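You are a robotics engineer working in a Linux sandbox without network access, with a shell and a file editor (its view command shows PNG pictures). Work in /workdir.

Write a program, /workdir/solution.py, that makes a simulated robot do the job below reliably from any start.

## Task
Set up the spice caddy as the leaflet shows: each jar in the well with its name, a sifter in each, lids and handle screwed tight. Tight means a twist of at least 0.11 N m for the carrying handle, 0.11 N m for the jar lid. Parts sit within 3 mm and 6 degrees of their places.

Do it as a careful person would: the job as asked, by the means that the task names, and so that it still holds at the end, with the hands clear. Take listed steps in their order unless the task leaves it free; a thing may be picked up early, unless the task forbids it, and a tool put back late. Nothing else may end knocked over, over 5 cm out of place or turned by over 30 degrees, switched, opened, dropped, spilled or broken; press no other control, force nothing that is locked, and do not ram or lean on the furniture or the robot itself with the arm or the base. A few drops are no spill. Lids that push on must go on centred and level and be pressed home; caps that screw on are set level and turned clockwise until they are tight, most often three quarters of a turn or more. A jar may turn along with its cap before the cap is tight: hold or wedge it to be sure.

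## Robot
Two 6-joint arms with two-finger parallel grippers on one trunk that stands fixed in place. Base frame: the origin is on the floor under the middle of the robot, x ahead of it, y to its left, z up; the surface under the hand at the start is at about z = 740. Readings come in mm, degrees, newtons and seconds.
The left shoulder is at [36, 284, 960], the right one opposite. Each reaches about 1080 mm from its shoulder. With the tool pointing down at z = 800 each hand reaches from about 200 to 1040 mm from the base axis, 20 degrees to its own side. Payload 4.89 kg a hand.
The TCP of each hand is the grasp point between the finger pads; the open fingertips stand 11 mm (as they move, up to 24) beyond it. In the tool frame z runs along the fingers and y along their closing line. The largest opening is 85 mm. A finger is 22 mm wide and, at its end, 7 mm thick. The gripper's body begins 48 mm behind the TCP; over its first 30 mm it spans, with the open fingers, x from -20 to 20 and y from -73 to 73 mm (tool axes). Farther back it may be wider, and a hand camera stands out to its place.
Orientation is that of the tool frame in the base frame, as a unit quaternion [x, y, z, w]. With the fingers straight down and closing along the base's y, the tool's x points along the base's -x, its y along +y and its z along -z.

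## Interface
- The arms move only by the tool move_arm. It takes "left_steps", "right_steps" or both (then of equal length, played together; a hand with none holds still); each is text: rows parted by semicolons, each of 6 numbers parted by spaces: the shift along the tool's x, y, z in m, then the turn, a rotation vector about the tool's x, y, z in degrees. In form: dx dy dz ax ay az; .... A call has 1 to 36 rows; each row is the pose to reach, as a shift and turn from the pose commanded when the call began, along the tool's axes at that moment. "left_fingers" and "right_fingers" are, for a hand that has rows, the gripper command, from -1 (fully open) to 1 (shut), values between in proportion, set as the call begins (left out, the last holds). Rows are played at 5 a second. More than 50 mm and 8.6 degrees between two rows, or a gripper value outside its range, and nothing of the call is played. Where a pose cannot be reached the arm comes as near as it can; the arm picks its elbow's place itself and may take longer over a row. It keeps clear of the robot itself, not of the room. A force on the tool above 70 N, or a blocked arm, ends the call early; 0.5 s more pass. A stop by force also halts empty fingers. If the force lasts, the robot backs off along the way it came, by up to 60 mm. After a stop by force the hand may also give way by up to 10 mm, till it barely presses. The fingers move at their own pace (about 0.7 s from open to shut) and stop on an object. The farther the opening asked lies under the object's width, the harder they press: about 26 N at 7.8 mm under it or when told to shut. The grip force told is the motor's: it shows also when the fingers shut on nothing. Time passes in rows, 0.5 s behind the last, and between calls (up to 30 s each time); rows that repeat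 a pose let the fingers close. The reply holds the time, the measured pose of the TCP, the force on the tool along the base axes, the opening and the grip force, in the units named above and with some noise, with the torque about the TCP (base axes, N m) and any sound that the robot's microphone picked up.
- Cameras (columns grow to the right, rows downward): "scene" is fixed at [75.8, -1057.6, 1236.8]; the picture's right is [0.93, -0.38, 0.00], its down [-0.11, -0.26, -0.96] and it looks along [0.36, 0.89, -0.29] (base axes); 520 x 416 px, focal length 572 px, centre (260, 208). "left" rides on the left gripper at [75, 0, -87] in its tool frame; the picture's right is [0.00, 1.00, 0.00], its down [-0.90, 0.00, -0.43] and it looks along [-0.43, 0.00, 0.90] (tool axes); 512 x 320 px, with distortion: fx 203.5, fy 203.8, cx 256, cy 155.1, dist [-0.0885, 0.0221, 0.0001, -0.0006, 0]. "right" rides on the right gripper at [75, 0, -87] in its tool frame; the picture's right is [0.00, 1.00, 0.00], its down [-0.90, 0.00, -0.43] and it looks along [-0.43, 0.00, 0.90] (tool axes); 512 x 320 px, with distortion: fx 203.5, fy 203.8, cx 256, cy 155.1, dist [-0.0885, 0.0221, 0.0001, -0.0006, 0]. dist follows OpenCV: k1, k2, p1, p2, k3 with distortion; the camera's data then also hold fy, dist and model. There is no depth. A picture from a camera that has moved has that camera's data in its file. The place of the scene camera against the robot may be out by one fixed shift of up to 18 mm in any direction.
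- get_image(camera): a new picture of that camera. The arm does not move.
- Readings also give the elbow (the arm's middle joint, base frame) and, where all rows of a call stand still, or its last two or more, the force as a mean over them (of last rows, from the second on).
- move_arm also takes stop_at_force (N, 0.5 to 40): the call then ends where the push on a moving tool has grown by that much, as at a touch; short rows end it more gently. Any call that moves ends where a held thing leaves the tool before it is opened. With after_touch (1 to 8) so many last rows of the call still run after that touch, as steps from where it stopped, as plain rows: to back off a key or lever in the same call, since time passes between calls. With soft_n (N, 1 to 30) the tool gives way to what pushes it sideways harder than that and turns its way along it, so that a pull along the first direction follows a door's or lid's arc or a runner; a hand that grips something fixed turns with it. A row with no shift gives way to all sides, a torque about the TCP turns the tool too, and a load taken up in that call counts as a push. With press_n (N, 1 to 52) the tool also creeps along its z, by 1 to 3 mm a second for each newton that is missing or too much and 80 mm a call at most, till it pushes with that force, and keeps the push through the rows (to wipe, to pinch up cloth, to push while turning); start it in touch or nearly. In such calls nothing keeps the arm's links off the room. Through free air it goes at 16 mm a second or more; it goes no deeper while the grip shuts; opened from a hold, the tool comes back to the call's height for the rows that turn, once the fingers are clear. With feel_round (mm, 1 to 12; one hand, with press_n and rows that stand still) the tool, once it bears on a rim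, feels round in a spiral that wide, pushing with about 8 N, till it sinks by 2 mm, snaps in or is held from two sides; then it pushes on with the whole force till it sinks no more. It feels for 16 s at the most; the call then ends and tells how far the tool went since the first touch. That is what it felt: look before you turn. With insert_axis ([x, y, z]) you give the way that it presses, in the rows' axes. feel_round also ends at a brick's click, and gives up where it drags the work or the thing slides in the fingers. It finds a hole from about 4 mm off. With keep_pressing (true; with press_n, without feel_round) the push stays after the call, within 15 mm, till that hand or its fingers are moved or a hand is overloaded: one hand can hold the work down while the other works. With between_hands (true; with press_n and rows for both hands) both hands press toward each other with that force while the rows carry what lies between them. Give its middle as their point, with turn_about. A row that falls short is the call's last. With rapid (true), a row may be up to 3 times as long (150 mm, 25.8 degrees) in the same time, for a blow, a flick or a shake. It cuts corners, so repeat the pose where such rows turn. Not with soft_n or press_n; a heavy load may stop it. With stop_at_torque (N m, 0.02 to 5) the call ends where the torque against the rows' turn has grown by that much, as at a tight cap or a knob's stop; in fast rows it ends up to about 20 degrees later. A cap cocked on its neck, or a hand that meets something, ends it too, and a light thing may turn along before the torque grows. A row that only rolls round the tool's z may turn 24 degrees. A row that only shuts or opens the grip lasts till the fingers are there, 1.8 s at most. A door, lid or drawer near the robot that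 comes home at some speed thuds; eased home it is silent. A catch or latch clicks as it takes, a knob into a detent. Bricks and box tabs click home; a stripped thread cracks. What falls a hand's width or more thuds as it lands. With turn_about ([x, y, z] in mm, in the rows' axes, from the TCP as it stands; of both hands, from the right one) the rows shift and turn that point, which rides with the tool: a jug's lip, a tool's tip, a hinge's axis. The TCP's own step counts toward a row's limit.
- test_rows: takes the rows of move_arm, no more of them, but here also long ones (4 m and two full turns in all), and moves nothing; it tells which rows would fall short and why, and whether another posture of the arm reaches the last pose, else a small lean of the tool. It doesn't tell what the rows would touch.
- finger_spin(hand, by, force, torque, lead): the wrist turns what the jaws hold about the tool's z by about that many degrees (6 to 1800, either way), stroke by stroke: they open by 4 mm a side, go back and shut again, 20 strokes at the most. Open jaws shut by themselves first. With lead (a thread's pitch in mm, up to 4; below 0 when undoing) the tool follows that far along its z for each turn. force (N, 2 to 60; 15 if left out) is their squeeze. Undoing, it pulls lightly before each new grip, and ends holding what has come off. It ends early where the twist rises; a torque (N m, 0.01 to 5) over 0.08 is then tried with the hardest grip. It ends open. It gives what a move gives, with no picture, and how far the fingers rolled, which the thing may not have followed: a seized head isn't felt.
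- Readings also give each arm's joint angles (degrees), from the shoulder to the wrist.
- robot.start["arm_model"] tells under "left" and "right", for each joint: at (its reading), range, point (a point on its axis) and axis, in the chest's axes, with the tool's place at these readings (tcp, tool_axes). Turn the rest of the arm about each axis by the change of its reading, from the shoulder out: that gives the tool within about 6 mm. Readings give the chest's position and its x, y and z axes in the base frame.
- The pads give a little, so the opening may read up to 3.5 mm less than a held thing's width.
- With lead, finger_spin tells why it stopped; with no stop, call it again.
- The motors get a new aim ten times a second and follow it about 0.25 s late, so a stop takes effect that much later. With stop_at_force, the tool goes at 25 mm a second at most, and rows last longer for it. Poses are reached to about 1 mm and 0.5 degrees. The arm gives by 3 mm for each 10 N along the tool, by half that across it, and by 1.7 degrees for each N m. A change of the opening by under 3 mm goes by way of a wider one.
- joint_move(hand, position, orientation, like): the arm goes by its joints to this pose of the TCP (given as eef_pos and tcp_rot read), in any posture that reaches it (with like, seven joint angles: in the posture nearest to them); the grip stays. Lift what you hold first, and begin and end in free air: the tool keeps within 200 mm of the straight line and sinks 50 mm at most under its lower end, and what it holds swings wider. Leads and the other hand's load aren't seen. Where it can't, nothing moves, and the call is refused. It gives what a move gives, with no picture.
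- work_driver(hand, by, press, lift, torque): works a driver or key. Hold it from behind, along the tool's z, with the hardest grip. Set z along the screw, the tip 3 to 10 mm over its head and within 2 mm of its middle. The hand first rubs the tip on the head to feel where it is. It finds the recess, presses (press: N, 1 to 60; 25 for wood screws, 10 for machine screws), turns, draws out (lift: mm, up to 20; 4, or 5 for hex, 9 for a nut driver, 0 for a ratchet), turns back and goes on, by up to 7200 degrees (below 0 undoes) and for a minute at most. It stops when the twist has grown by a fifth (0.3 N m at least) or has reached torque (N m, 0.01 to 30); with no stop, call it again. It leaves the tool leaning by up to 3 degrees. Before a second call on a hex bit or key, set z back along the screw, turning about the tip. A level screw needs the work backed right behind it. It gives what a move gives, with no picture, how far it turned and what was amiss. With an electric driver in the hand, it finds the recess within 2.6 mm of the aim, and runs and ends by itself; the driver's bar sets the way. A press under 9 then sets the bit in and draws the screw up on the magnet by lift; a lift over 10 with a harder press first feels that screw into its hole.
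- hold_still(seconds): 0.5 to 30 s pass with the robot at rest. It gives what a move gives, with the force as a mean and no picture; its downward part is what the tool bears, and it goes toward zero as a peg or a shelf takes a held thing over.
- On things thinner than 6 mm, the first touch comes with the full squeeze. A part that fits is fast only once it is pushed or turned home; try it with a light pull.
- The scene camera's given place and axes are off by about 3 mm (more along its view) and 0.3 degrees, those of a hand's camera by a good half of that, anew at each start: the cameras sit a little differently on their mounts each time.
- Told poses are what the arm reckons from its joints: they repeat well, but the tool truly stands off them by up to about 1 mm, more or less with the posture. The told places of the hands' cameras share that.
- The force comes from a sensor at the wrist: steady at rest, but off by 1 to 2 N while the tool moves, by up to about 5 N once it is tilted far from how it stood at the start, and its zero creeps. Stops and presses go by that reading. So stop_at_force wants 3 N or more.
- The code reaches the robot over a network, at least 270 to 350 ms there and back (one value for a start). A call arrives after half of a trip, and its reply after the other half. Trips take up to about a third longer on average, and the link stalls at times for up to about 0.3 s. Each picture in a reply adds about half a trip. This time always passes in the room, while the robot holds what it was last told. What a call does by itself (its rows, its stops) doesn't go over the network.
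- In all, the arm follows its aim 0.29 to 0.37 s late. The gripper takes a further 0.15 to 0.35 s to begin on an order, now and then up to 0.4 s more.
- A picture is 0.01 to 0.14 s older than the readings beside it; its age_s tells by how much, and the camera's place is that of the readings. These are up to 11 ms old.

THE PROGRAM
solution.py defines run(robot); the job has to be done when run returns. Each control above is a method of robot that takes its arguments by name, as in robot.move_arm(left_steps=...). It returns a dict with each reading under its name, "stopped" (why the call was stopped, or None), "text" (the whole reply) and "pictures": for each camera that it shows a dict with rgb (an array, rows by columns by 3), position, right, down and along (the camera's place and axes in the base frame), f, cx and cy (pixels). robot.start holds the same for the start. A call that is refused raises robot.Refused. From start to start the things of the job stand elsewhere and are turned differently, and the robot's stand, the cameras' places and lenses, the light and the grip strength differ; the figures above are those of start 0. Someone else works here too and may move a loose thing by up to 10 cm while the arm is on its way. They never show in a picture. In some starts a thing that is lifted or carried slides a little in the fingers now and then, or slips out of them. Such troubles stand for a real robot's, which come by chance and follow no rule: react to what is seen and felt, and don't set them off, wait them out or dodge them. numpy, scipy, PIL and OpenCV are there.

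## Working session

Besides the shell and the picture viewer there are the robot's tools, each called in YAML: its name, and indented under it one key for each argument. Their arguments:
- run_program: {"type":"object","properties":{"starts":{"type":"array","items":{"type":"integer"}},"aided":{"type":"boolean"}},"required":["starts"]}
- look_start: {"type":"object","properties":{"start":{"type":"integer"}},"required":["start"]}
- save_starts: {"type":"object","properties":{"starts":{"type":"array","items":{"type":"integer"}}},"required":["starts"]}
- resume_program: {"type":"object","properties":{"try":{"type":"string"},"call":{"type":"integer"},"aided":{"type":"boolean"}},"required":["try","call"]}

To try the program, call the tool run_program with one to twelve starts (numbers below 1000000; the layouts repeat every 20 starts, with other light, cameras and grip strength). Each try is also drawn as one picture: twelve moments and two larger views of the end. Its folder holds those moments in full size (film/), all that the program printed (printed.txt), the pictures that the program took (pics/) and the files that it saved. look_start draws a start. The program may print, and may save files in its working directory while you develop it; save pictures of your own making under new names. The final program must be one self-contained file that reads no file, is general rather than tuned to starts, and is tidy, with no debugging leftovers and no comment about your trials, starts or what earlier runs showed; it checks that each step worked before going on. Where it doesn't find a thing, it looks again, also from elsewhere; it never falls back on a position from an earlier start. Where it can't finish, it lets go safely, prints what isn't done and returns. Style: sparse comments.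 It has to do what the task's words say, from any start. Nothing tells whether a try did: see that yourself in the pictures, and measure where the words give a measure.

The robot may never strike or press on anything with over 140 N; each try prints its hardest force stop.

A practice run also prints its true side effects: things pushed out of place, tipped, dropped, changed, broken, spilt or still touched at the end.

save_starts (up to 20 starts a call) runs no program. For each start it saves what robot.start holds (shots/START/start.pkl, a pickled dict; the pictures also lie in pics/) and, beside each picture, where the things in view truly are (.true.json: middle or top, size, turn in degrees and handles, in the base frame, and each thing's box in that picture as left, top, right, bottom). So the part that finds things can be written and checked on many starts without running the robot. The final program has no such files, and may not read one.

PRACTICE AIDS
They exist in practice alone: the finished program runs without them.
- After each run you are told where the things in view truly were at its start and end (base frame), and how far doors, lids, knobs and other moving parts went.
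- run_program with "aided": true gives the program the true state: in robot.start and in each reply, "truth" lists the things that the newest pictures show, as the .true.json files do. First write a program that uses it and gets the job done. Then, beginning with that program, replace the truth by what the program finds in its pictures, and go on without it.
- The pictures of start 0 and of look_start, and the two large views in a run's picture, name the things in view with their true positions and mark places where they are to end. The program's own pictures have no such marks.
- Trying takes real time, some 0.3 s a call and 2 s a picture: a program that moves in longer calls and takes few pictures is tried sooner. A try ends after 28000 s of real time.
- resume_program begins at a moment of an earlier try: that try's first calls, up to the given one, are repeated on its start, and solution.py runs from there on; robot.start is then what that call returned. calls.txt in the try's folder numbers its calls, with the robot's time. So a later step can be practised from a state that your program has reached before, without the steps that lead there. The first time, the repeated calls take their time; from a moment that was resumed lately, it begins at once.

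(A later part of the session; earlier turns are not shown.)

View /tmp/a.png

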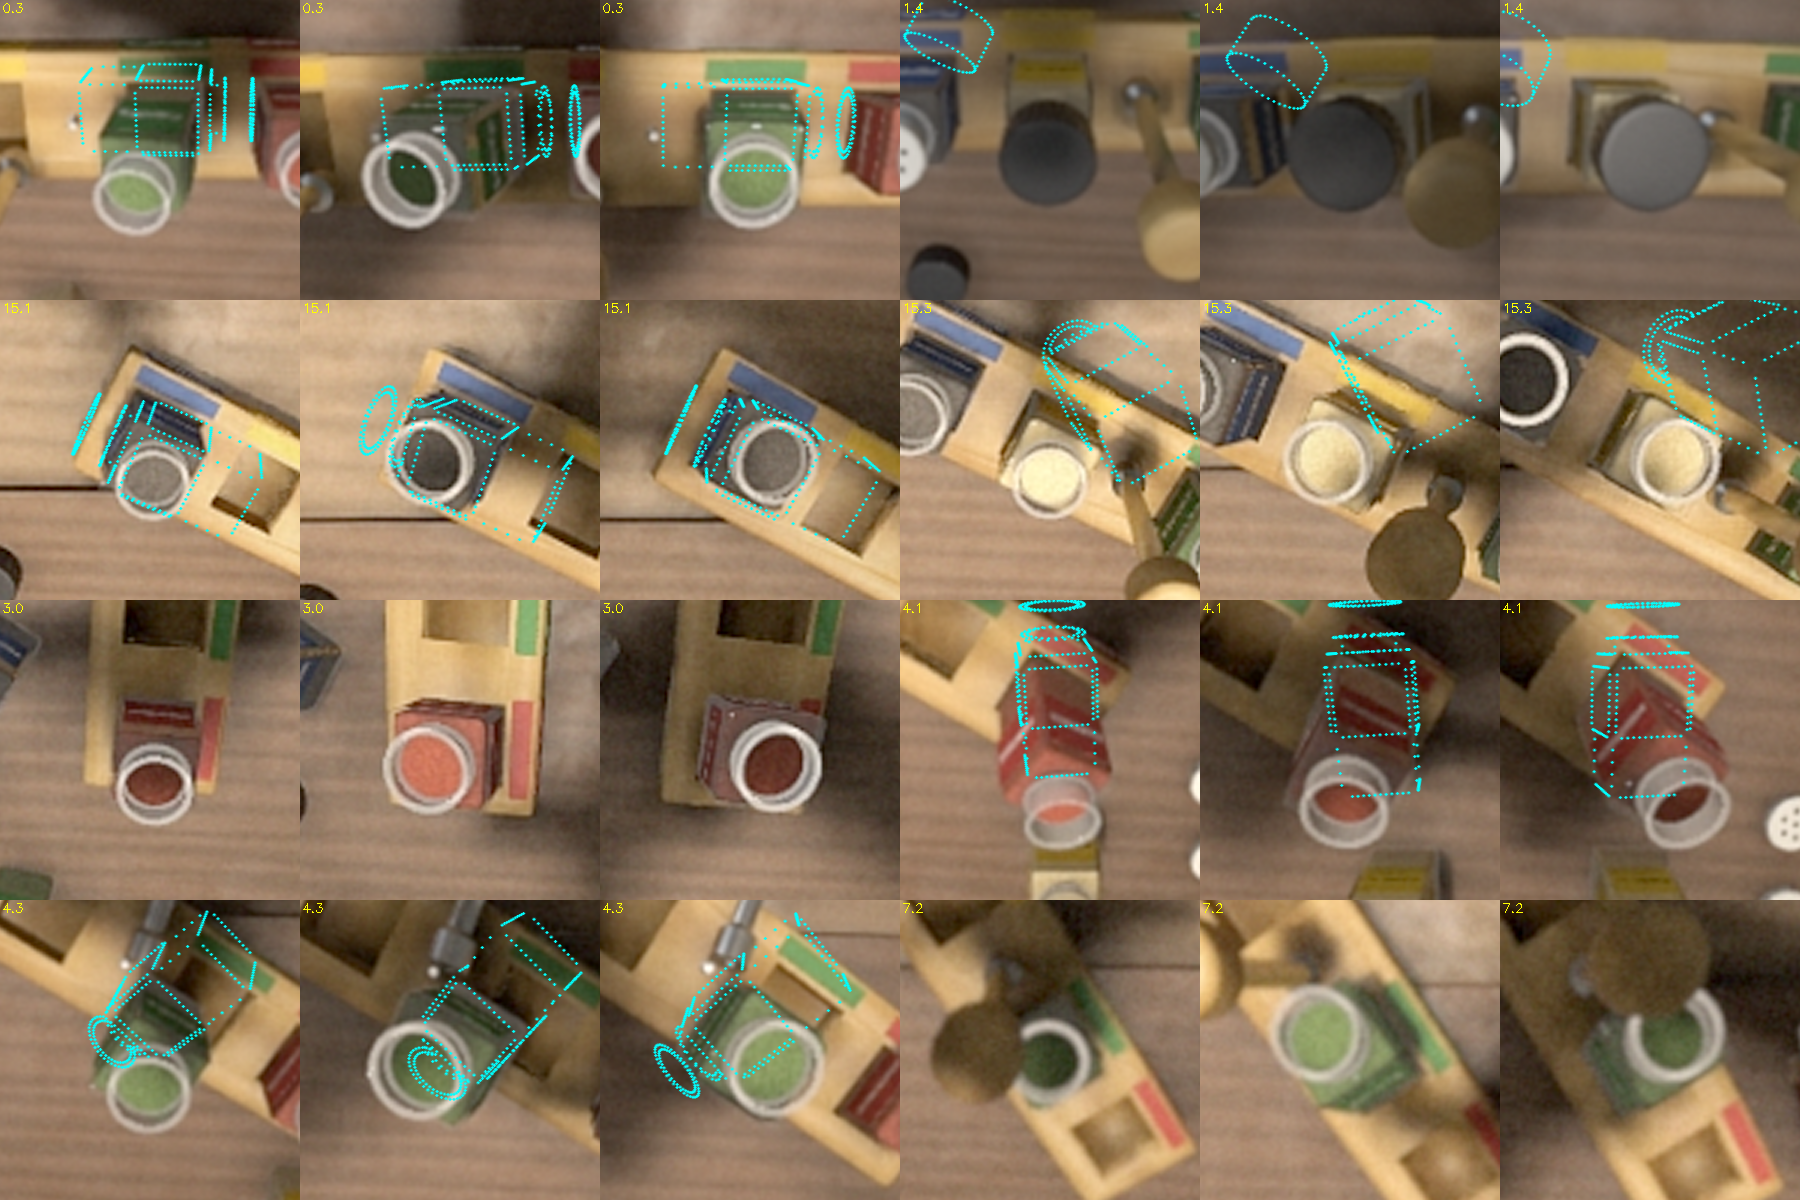

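```bash
cd /workdir/dev; wc -l p*.py; cat p5_job.py
```

```text
  316 p1_shapes.py
  214 p2_views.py
  372 p3_world.py
  194 p4_arm.py
  692 p5_job.py
 1788 total
from p4_arm import *  #D


# ---------------------------------------------------------------- the job

GRIP_DEPTH = {"handle": 28.0, "jar": 29.0, "sifter": 6.0, "lid": 17.0}
# Per kind: the height of its middle over the caddy's top when set down, the way it goes in,
# and by how much it may seem to stop short of that.
SET_HEIGHT = {"handle": 78.5, "jar": 25.0, "sifter": 76.0, "lid": 78.0}
WAY_IN = {"handle": 8.5, "jar": 25.0, "sifter": 6.0, "lid": 17.0}
SLACK = {"handle": 4.5, "jar": 8.0, "sifter": 3.0, "lid": 3.0}
PLAY = {"handle": 1.2, "jar": 0.7, "sifter": 0.7, "lid": 0.6}
AIM_OFFSET, AIM_SPREAD = (-0.5, 0.0), (1.0, 0.5)
PITCH = {"handle": 1.0, "lid": 3.0}
THREAD_TURN = {"handle": 1080.0, "lid": 465.0}
TIGHTENING_TORQUE = 0.22
SURVEYS = (((480, 310), (640, 310), (800, 310), (800, 100), (640, 100), (480, 100)),
           ((420, 200), (570, 340), (720, 200), (850, 200), (720, 30), (560, 30)))


def backed(pose, distance):
    return shifted(pose, -distance * pose[:3, 2])


class Job:
    def __init__(self, robot):
        self.robot, self.world = robot, World()
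        self.hands = [Hand(robot, name) for name in HANDS]
        self.holder = None
        self.in_work = None

    def other(self, hand):
        return self.hands[hand is self.hands[0]]

    # ------------------------------------------------------------ getting about

    def rest_pose(self, hand):
        return pose_of((360, 370 * hand.side, 1200), DOWN)

    def park(self, hand):
        if np.linalg.norm(hand.pose[:3, 3] - self.rest_pose(hand)[:3, 3]) > 20:
            self.travel(hand, self.rest_pose(hand))
            hand.pose = hand.measured()

    def engage(self, hand):
        """Parks the other hand, and this one before it if it is in the way."""
        other = self.other(hand)
        if self.route(other, self.rest_pose(other)) is None:
            self.park(hand)
        self.park(other)

    def move_both(self, goals):
        lines = [hand.line_to(hand.pose, goal) for hand, goal in zip(self.hands, goals)]
        count = max(map(len, lines)) + 1
        steps = {f"{hand.name}_steps": hand.text(hand.rows_to((poses + poses[-1:] * count)[:count]))
                 for hand, poses in zip(self.hands, lines)}
        reply = self.robot.move_arm(**steps)
        DEBUG['clock'] = reply['clock']  #D
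        for hand in self.hands:
            hand.reply = reply
            hand.pose = hand.measured()
        for hand in self.hands:
            hand.check_held()

    def surroundings(self, hand, but=(), other_at=None):
        """What a hand has to keep clear of: things that it may come close to, and things that it should not."""
        world, other = self.world, self.other(hand)
        ground = [box((-2000, 2000), (-2000, 2000), (0, TABLE_Z)), *world.board.hull()]
        other_at = self.rest_pose(other) if other_at is None else other_at
        return ground, world.hulls(but) + world.leaflet, world.walls[:2] + other.solids(other_at)

    @staticmethod
    def clearance(hand, pose, widths, surroundings, load=np.zeros((0, 3))):
        ground, things, large = surroundings
        skin = np.vstack([hand.skin(pose, width) for width in widths])
        loaded = np.vstack([skin, apply(pose, load)])
        return min(4 * gap_to(ground, skin), gap_to(things, loaded), gap_to(large, loaded[::3]) - 10,
                   gap_to(ground + things + large, *hand.links(pose)))

    def route(self, hand, goal, opening=None):
        """A way up, across and down, high enough to pass over every loose thing wherever it may stand."""
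        world, start, goal = self.world, hand.pose, hand.eased(goal)
        load = apply(hand.grip, hand.held.shape.skin) if hand.held else np.zeros((0, 3))
        widths = [max(hand.width, opening or 0)]
        surroundings = self.surroundings(hand, other_at=self.other(hand).pose)
        wanted = min([self.clearance(hand, pose, widths, surroundings, load) - 2 for pose in (start, goal)] + [25])
        lowest, options = min(start[2, 3], goal[2, 3]), []
        if np.linalg.norm((goal - start)[:2, 3]) > 40:
            tallest = max([2 * part.top for part in world.parts if part.seat is None and part is not hand.held] + [50])
            below = max(-(np.vstack([load, gripper_skin(0)]) @ pose[2, :3]).min() for pose in (start, goal))
            lowest = max(lowest, BOARD_Z + tallest + 20 + below)
        for height in np.arange(lowest, lowest + 300, 20):
            a, b = (hand.eased(shifted(pose, UP * max(height - pose[2, 3], 0))) for pose in (start, goal))
            clear = min(self.clearance(hand, pose, widths, surroundings, load) for pose in hand.line_to(a, b, 30))
            options.append((clear, [pose for pose, end in ((a, start), (b, goal)) if pose[2, 3] > end[2, 3] + 1] + [goal]))
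            if clear >= wanted:
                break
        clear, stops = max(options, key=first)
        return stops if clear >= min(wanted, 6) else None

    def travel(self, hand, goal, opening=None):
        stops = self.route(hand, goal, opening)
        if stops is None:
            raise Problem(f"the {hand.name} hand has no free way")
        hand.move(*stops, opening=opening, settle=2)

    # ------------------------------------------------------------ looking

    def survey(self, route):
        """Looks over the whole table with both cameras."""
        pictures = []
        for number, (x, y) in enumerate(route):
            goals = [hand.eased(pose_of((x, y - 440 * i, 1070), turn((0, 10 * (x < 700), 0)) @ DOWN))
                     for i, hand in enumerate(self.hands)]
            if number == 0 and self.world.limits is None:
                self.move_both([shifted(hand.pose, UP * max(1070 - hand.pose[2, 3], 0)) for hand in self.hands])
            elif number == 0:
                for hand in self.hands:
                    self.engage(hand)
            self.move_both(goals)
            pictures.append([hand.picture() for hand in self.hands])
        views = []
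        for hand, own in zip(self.hands, zip(*pictures)):
            hand.camera = hand.camera or calibrate(own)
            views += [hand.view_of(picture) for picture in own]
        return views

    def find(self, wanted):
        """Surveys the table until the wanted things are known."""
        world = self.world
        for route in SURVEYS:
            views = self.survey(route)
            if world.limits is None:
                world.find_furniture(views)
            world.find_board(views)
            for part in world.parts:
                if part.seat is None:
                    part.pose = None
            if world.find_caddy(views):
                world.find_parts(views, but=[hand.held for hand in self.hands])
                note('found', [(p.name, p.centre.round().astype(int).tolist(), round(p.tilt)) for p in world.known() if p.seat is None], 'missing', [p.name for p in world.parts if p.pose is None])  #D
                if any(thing.pose is not None for thing in wanted):
                    return
        raise Problem(f"the {wanted[0].name} was not found")

    def look(self, hand):
        view = hand.look()
        self.world.forget_moved(view)
        return view

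    def look_about(self, hand, place):
        """Three views of a place's neighbourhood."""
        views = []
        for dx, dy in ((-60, 0), (20, 70), (20, -70)):
            spot = np.clip(place[:2] + (dx, dy), (400, self.world.limits[0, 1]), (860, self.world.limits[1, 1] - 230))
            self.travel(hand, pose_of((*spot, 1100 if hand.held else 1030), DOWN), None if hand.held else 85)
            views.append(hand.look())
        return views

    def compare(self, thing, pose, tag):  #D
        names = {'handle': 'carrying handle', 'lid': 'jar lid', 'sifter': 'sifter insert', 'caddy': 'spice caddy'}  #D
        true = [t for t in DEBUG['truth'] or [] if t['name'] == names.get(thing.name, thing.name)]  #D
        if true:  #D
            c = pose[:3, 3] - pose[:3, 2] * 11.5 * (thing.kind == 'caddy')  #D
            t = min(true, key=lambda t: np.linalg.norm(c - t['centre']))  #D
            note('  TRUE', tag, thing.name, t['centre'], 'err', c - t['centre'], 'tilt %.1f/%d' % (angle_between(pose[:3, 2], UP), t['tilt']), 'yaw %.1f/%d' % (bearing(pose[:3, 0]), t['yaw']))  #D

    # ------------------------------------------------------------ picking up

    @staticmethod
    def grips(part, pose):
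        """Poses of the tool from which a part that lies so may be taken, each with a cost."""
        tip, tilt = tip_depth(2 * part.radius), angle_between(pose[:3, 2], UP)
        top = pose_of(UP * (part.top - GRIP_DEPTH[part.kind] + tip), DOWN)
        around = range(0, 360, 90 if part.kind == "jar" else 15)
        if tilt < 8:
            return [(pose @ pose_of(rotation=turn(UP * angle)) @ top, 0) for angle in around]
        level = bearing(np.cross(UP, pose[:3, 2]) @ pose[:3, :3])
        level -= wrap(level, 90) * (part.kind == "jar")
        spots = {"jar": (2, -30), "handle": (60,), "lid": (0,), "sifter": (3,)}[part.kind]
        depths = {"jar": (10, 7), "handle": (15, 9)}.get(part.kind, (11,) if 60 <= tilt < 120 else (7, 3, 1.5))
        leans = (15, 0) if tilt < 60 else (45, 35, 55, 0, -25, -45) if tilt < 120 else (45, 35, 55)
        lowest, found = apply(pose, part.shape.skin)[:, 2].min() + 1.5, []
        for hinge, flip in itertools.product(around[:len(around) // 2] if tilt > 172 else [level], (-90, 90)):
            spin = turn(UP * (hinge + flip))
            if tilt < 60:
                found += [(pose @ pose_of(rotation=turn(UP * off) @ spin) @ top, abs(off) / 5)
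                          for off in (0, -20, 20, -45, 45) if off == 0 or part.kind != "jar"]
            for lean, height in itertools.product(leans, spots):
                if height != spots[0] and tilt - lean < 80:
                    continue
                spot = apply(pose, UP * height)
                rotation = pose[:3, :3] @ turn(heading(hinge) * (lean - tilt)) @ spin @ DOWN
                corner = rotation @ (np.clip(-20 * rotation[2, 0], -11, 11), 0, tip)
                cost = 25 + abs(lean - 45) / 5 + 80 * (tilt - lean > 60) - 10 * rotation[2, 0] + (spots[0] - height) / 2
                # The pads' lowest corner comes that deep under the spot.
                found += [(pose_of(spot - UP * depth - corner, rotation), cost - depth / 2)
                          for depth in {min(spot[2] - lowest, depth) for depth in depths}]
        return found

    def grip_options(self, hand, part, pose):
        """The grips for which there is room: cost, tool pose and opening."""
        width, surroundings, options = 2 * part.radius, self.surroundings(hand, but=[part]), []
        for goal, cost in self.grips(part, pose):
            if not (hand.reaches(goal) and hand.reaches(backed(goal, 45))):
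                continue
            cost += abs(hand.roll_of(goal)) / 25 + max(-hand.side * (pose[1, 3] - self.world.caddy.centre[1]), 0) / 8
            for spare in (26, 12):
                clear = self.clearance(hand, goal, (width, width + spare), surroundings)
                if clear > 1:
                    clear = min(clear, *(self.clearance(hand, backed(goal, d), [width + spare], surroundings) for d in (40, 80)))
                if clear > 1:
                    options.append((cost - 2 * min(clear, 18) - spare, goal, width + spare))
                if clear > 11:
                    break
        return options

    def plan_pick(self, part):
        """The best hand, tool pose and opening for a part; after failures, others."""
        options = sorted(((*option, hand) for hand in self.hands for option in self.grip_options(hand, part, part.pose)), key=first)
        if not options:
            raise Problem(f"the {part.name} cannot be reached")
        cost, goal, opening, hand = options[2 * max(part.failures - 1, 0) % len(options)]
        note('plan_pick', part.name, hand.name, '%.0f' % cost, opening, 'tilt %.0f' % part.tilt)  #D
        return hand, goal, opening

    def pick(self, part):
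        world = self.world
        for _ in range(5):
            hand, planned, opening = self.plan_pick(part)
            self.engage(hand)
            self.travel(hand, backed(planned, 50 + GRIP_DEPTH[part.kind]), opening)
            view = hand.look()
            if not world.track(part, [view]):
                if not world.track(part, self.look_about(hand, part.centre)):
                    raise Problem(f"the {part.name} is not where it was")
                continue
            self.compare(part, part.pose, 'pick')  #D
            goal = min(map(first, self.grips(part, part.pose)), key=lambda pose: mismatch(pose, planned))
            if mismatch(goal, planned) < 12:
                break
        else:
            raise Problem(f"the {part.name} does not stay in one place")
        hand.move(backed(goal, 16 + GRIP_DEPTH[part.kind]))
        if hand.feel(goal, 6.0) > 2.5:
            raise Problem(f"the fingers met something on the way to the {part.name}")
        hand.close_on(part, opening)
        hand.held, hand.grip, part.pose = part, self.squared(inverse(hand.pose) @ part.pose), None
        hand.move(shifted(hand.pose, UP * 5), hand.eased(shifted(backed(hand.pose, 15), UP * 30)), step=20)
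        return hand

    @staticmethod
    def squared(grip):
        """The pose in which the closing fingers leave a part: in their middle and square to them."""
        axis = unit(grip[:3, 2] * (1, 0, 1))
        return pose_of(grip[:3, 3] * (1, 0, 1), np.stack([np.cross((0, 1, 0), axis), (0, 1, 0), axis], 1))

    def measure_grip(self, hand, view):
        """Fits the held part's pose between the fingers, where it may have slid. Tells whether that worked."""
        part, bare, expected = hand.held, copy.copy(view), view.tool @ hand.grip
        bare.blockers = view.blockers[:-len(part.shape.hull)]
        if part.kind == "sifter":
            results = [(*fit_holes(shifted(expected, -slide * UP), bare), slide) for slide in (0, 2, 4)]
            pose, agree, _ = min(results, key=lambda r: np.linalg.norm((r[0] - expected)[:2, 3]) + 0.4 * r[2])
        else:
            axes = view.tool[:3, :3]
            kept = fit(part.shape, expected, [bare], (2, 0.2, 0.5, 0.2, 3 if part.top > 20 else 0.3, 0.2), axes=axes)
            starts = [shifted(view.tool @ pose_of(rotation=turn((0, swing, 0))) @ hand.grip, -slide * UP)
                      for slide in (-3, 0, 3, 6, 9) for swing in (0, -5, 5)]
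            moved = max((fit(part.shape, start, [bare], (3, 0.2, 3, 0.2, 4, 0.2), axes=axes) for start in starts), key=second)
            pose, agree, _ = moved if moved[1] > kept[1] + 0.04 else kept
            results = [kept, moved]  #D
        d = inverse(view.tool) @ pose  #D
        note('grip', part.name, d[:3, 3] - hand.grip[:3, 3], turn_vector(d[:3, :3] @ hand.grip[:3, :3].T), ['%.2f' % r[1] for r in results], results[0][2])  #D
< truncated lines 282-409 >
...edge tips under the touch.
        if short < SLACK[hand.held.kind] and world.caddy.tilt > 1.2 and world.track_caddy(hand.look()):
            note('rocked', '%.1f' % short, '%.1f' % ((resting - world.caddy.pose) @ seat)[2, 3])  #D
            short += max(((resting - world.caddy.pose) @ seat)[2, 3] - 1, 0)
            world.set_caddy(resting)
        return short

    def lower_into(self, hand, seat):
        """Tries the likeliest spots for the held part, one after another. Tells whether it went in."""
        kind, axis = hand.held.kind, self.world.caddy.axis
        goal, above = self.world.caddy.pose @ seat @ inverse(hand.grip), axis * (WAY_IN[kind] + 6)
        offsets = grid(np.arange(-4.4, 3.5, 0.2), np.arange(-2.6, 2.7, 0.2), [0])
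        belief = (1 + np.square((offsets[:, :2] - AIM_OFFSET) / AIM_SPREAD).sum(1) / 4) ** -3
        apart = np.linalg.norm(offsets[:, None] - offsets, axis=2)
        enters = 1 / (1 + (apart / PLAY[kind]) ** 6)
        way = shifted(goal, above + 14 * axis)
        for _ in range(12):
            best = (enters @ belief).argmax()
            aim = goal @ pose_of(offsets[best])
            hand.move(way, shifted(aim, above), settle=1, step=25)
            short, way = self.touch_down(hand, aim, seat), shifted(aim, above)
            note('insert', hand.held.name, offsets[best], 'short %.1f' % short)  #D
            if short <= -6:
                break
            if short < SLACK[kind]:
                return True
            belief *= 1 - 0.98 * enters[best]
            if kind == "lid":
                passes_sifter = 1 / (1 + (apart[best] / 1.6) ** 6)
                belief *= 0.2 + (passes_sifter if short < 11 else 1 - passes_sifter)
        hand.move(shifted(way, 20 * axis), step=20)
        return False

    def insert(self, hand, jar):
        world, part = self.world, hand.held
        lookout = UP * (WAY_IN[part.kind] + {"handle": 25, "jar": 25, "sifter": 45, "lid": 78}[part.kind])

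        def above_seat():
            return world.caddy.pose @ shifted(self.plan_place(hand, self.seat_for(part, jar)), lookout) @ inverse(hand.grip)

        for _ in range(2):
            view = self.hover(hand, above_seat)
            if not self.measure_grip(hand, view) or angle_between(hand.grip[:3, 2], -UP) > 7:
                raise Problem(f"the {part.name} does not sit well in the fingers")
            seat = self.plan_place(hand, self.seat_for(part, jar))
            if part.kind == "lid":
                seat = self.aim_at_sifter(seat, view)
            if self.lower_into(hand, seat):
                break
        else:
            raise Problem(f"the {part.name} does not go in")
        self.release(hand)
        part.seat = seat
        hand.move(hand.eased(shifted(hand.pose, world.caddy.axis * (GRIP_DEPTH[part.kind] + 50))), settle=2, step=30)
        view = hand.look()
        world.track_caddy(view)
        if not self.sits(part, seat, view):
            part.seat = None
            raise Problem(f"the {part.name} does not sit in its place")

    def fit_in(self, choices, jar=None):
        """Takes one of the parts to its place, standing it up first if it lies."""
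        for _ in range(5):
            loose = [part for part in choices if part.seat is None]
            if all(part.pose is None for part in loose):
                self.find(loose)
            if self.in_work not in loose or self.in_work.pose is None:
                self.in_work = min((part for part in loose if part.pose is not None), key=self.awkwardness)
            hand = self.pick(self.in_work)
            if angle_between(hand.grip[:3, 2], -UP) < 5:
                return self.insert(hand, jar)
            self.put_aside(hand)
        raise Problem(f"the {self.in_work.name} does not stay upright")

    def awkwardness(self, part):
        room = gap_to(self.world.hulls(but=[part]), apply(part.pose, part.shape.skin))
        return part.tilt / 10 - min(room, 30) + part.failures * 20

    # ------------------------------------------------------------ screwing

    def turning_pose(self, hand, part, roll):
        height = part.top - GRIP_DEPTH[part.kind] + tip_depth(2 * part.radius)
        return hand.posed(part.centre + part.axis * height, -part.axis, roll)

    def free_rolls(self, hand, part, surroundings):
        """The widest span of the last joint in which the hand is clear at a seated part."""
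        rolls = np.arange(-165, 166, 5)
        poses = [self.turning_pose(hand, part, roll) for roll in rolls]
        free = [hand.reaches(pose) and self.clearance(hand, pose, [2 * part.radius + 10], surroundings) > 3 for pose in poses]
        spans = [[roll for roll, _ in run] for is_free, run in itertools.groupby(zip(rolls, free), key=second) if is_free]
        outward = part.centre - self.world.caddy.centre
        return max(spans, default=[], key=lambda span: len(span) + 4 * (
            self.turning_pose(hand, part, np.mean(span))[:2, 0] @ outward[:2] > 0))

    def plan_hold(self, parts):
        """The hand that turns the parts, and a pose in which the other presses on the caddy's far end."""
        world, options = self.world, []
        for turner in self.hands:
            holder = self.other(turner)
            poses = [self.turning_pose(turner, part, 0) for part in parts]
            if not all(turner.reaches(pose) for pose in poses):
                continue
            sweep = [cylinder(80, -180, 0), cylinder(105, -200, -75)]
            busy = [solid.placed(pose) for pose in poses for solid in sweep]
            busy += [solid for pose in poses for d in (0, 80) for solid in turner.solids(backed(pose, d))]
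            for end in (-1, 1):
                if any(part.seat[0, 3] * end > 20 for part in parts):
                    continue
                stack = world.stack_at(126 * end)
                spot = (126 * end, 0, max(thing.seat[2, 3] + thing.top for thing in stack)) if stack else (155 * end, 0, 0)
                spot = apply(world.caddy.pose, spot)
                ground, things, _ = self.surroundings(holder, but=[world.caddy, *stack])
                for angle, lean in itertools.product(range(0, 360, 30), (25, 40)):
                    rotation = turn(UP * angle) @ turn((0, lean, 0)) @ DOWN
                    pose = pose_of(spot - rotation @ (-8, 0, tip_depth(0) - 0.5), rotation)
                    if holder.reaches(pose) and holder.reaches(shifted(pose, UP * 150)):
                        clear = self.clearance(holder, pose, [0], (ground, things, world.walls[:2] + busy))
                        options.append((abs(holder.roll_of(pose)) / 30 + lean / 10 - min(clear, 35), clear, turner, pose))
        if not options or min(options, key=first)[1] < 0:
            raise Problem("the caddy cannot be held")
        note('plan_hold', 'clear %.1f' % min(options, key=first)[1], min(options, key=first)[2].name, 'turns')  #D
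        return min(options, key=first)[2:]

    def hold_caddy(self, parts):
        """Presses the caddy down with one hand. Returns the other."""
        caddy = self.world.caddy
        turner, pose = self.plan_hold(parts)
        holder, relative = self.other(turner), inverse(caddy.pose) @ pose
        self.engage(holder)
        self.hover(holder, lambda: shifted(caddy.pose @ relative, UP * 50), 0)
        pose = caddy.pose @ relative
        holder.move(shifted(pose, UP * 8), settle=1, step=25)
        self.holder = holder
        if not holder.feel(shifted(pose, UP * -16), 6.0, 3.0):
            raise Problem("the caddy was not felt under the fingers")
        holder.call(np.zeros((6, 6)), press_n=15, keep_pressing=True, insert_axis=[float(v) for v in -holder.pose[2, :3]])
        return turner

    def let_go_of_caddy(self):
        holder, self.holder = self.holder, None
        if holder:
            turner = self.other(holder)
            if self.route(turner, self.rest_pose(turner)):
                self.park(turner)
            holder.pose = holder.measured()
            holder.move(shifted(holder.pose, UP * 16), step=3)
            holder.move(backed(shifted(holder.pose, UP * 20), 40))

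    def stroke(self, hand, part, span, angle, **options):
        """Grips a seated part, turns it by up to that angle and lets go. Tells whether the twist stopped it."""
        opening = 2 * part.radius + 10
        angle = float(np.clip(angle, span[0] - span[-1], span[-1] - span[0]))
        roll = hand.roll_of(hand.pose)
        back = roll - np.clip(roll, span[0] + max(angle, 0), span[-1] + min(angle, 0))
        if abs(back) > 1:
            hand.roll(back)
        hand.close_on(part, opening)
        angle, stopped = hand.roll(angle, pitch=PITCH[part.kind], **options)
        part.turned += angle
        note('  turned %.0f' % part.turned, stopped)  #D
        hand.set_fingers(opening)
        return stopped

    def screw(self, hand, part):
        """Turns fast along most of the thread, then slowly until the twist is reached twice at one angle."""
        world, full = self.world, THREAD_TURN[part.kind]
        rise = GRIP_DEPTH[part.kind] + 45

        def free_span():
            span = self.free_rolls(hand, part, self.surroundings(hand, world.stack_at(part.seat[0, 3]), self.other(hand).pose))
            if len(span) < 6:
                raise Problem(f"there is no room to turn the {part.name}")
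            return span

        span = free_span()
        across = [roll for roll in span if abs(self.turning_pose(hand, part, roll)[:3, 0] @ world.caddy.pose[:3, 1]) > 0.95]
        entry = min(across, key=abs) if across else np.mean(span)
        self.hover(hand, lambda: backed(self.turning_pose(hand, part, entry), rise), 2 * part.radius + 10)
        span = free_span()
        note('screw', part.name, hand.name, span[0], span[-1])  #D
        goal = self.turning_pose(hand, part, entry)
        hand.move(backed(goal, GRIP_DEPTH[part.kind] + 5))
        if hand.feel(goal, 6.0) > 2.5:
            raise Problem(f"the fingers met something beside the {part.name}")
        stopped, stops = False, [-np.inf]
        while not stopped and part.turned < full - 35:
            stopped = self.stroke(hand, part, span, full - 30 - part.turned, step=16, stop_at_torque=0.13)
        while part.turned < full + 200 and (len(stops) < 2 or stops[-1] - stops[-2] > 15):
            if self.stroke(hand, part, span, 50 if len(stops) < 2 else 24, step=1.5, stop_at_torque=TIGHTENING_TORQUE):
                stops.append(part.turned)
        part.tight = full - 150 < part.turned < full + 200
        while not part.tight and part.turned > -60:
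            self.stroke(hand, part, span, -70 - part.turned, step=16)
        part.seat[2, 3] = SET_HEIGHT[part.kind] - part.tight * PITCH[part.kind] * full / 360
        if abs(entry - hand.roll_of(hand.pose)) > 1:
            hand.roll(hand.roll_of(hand.pose) - entry)
        hand.move(hand.eased(backed(hand.pose, rise)), settle=2, step=30)
        view = hand.look()
        world.track_caddy(view)
        self.compare(world.caddy, world.caddy.pose, 'screwed')  #D
        self.sits(part, part.seat, view)  #D
        if not part.tight:
            part.seat, part.turned = None, 0.0
            raise Problem(f"the {part.name} did not run down its thread")

    def tighten(self, parts):
        turner = self.hold_caddy(parts)
        for part in parts:
            self.screw(turner, part)
        self.let_go_of_caddy()

    # ------------------------------------------------------------ the steps

    def recover(self):
        """Brings the hands clear and empty after a step went wrong."""
        for hand in self.hands:
            if hand is not self.holder and hand.pose[2, 3] < 1000:
                hand.pose = hand.measured()
                ways = [hand.eased(backed(shifted(hand.pose, UP * rise), 50 - rise)) for rise in (0, 25, 50)]
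                hand.move(next(filter(hand.reaches, ways), ways[-1]), step=20)
        self.let_go_of_caddy()
        for hand in self.hands:
            if hand.held:
                self.put_aside(hand)

    def open_steps(self):
        """What is still to do, in the leaflet's order: words, method and its arguments."""
        world = self.world

        def on(jar, kind):
            return [part for part in world.stack_at(WELLS[jar.spice]) if part.kind == kind]

        if world.handle.seat is None:
            yield "set the handle on its stud", self.fit_in, [world.handle]
        if not world.handle.tight:
            yield "tighten the handle", self.tighten, [world.handle]
        inner_first = sorted(world.jars, key=lambda jar: abs(WELLS[jar.spice]))
        for jar in inner_first:
            if jar.seat is None:
                yield f"put the {jar.name} in its well", self.fit_in, [jar], jar
        for jar in inner_first:
            if not on(jar, "sifter"):
                yield f"put a sifter in the {jar.name}", self.fit_in, world.sifters, jar
        for pair in (world.jars[1::-1], world.jars[2:]):
            for jar in pair:
                if not on(jar, "lid"):
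                    yield f"set a lid on the {jar.name}", self.fit_in, world.lids, jar
            for jar in pair:
                if not any(lid.tight for lid in on(jar, "lid")):
                    loose = [lid for each in pair for lid in on(each, "lid") if not lid.tight]
                    yield f"tighten the lid of the {jar.name}", self.tighten, loose

    def work(self):
        setbacks, upset = collections.Counter(), False
        while step := next(self.open_steps(), None):
            words, method, *arguments = step
            note('STEP', words)  #D
            try:
                if upset:
                    self.recover()
                method(*arguments)
                upset, self.in_work = False, None
            except (Problem, self.robot.Refused) as problem:
                print(f"Setback: {problem}.")
                note('SETBACK', problem)  #D
                upset, part, self.in_work = True, self.in_work, None
                if part and part.seat is None:
                    part.pose, part.failures = None, part.failures + 1
                setbacks[words] += 1
                if setbacks[words] >= 5 or DEBUG['clock'] > 1300: return  #D
                if setbacks[words] >= 10:
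                    return

    def withdraw(self):
        for action in (self.recover, *(functools.partial(self.park, hand) for hand in self.hands)):
            try:
                action()
            except (Problem, self.robot.Refused) as problem:
                print(f"Setback: {problem}.")


def run(robot):
    DEBUG['on'] = True  #D
    import atexit, pickle  #D
    job = Job(robot)
    try: job.work()  #D
    finally: pickle.dump(DEBUG['shots'], open('shots.pkl', 'wb')); job.work = lambda: 0  #D
    job.work()
    job.withdraw()
    left = [step[0] for step in job.open_steps()]
    print(f"Not done: {'; '.join(left)}." if left else "The spice caddy is set up.")
```

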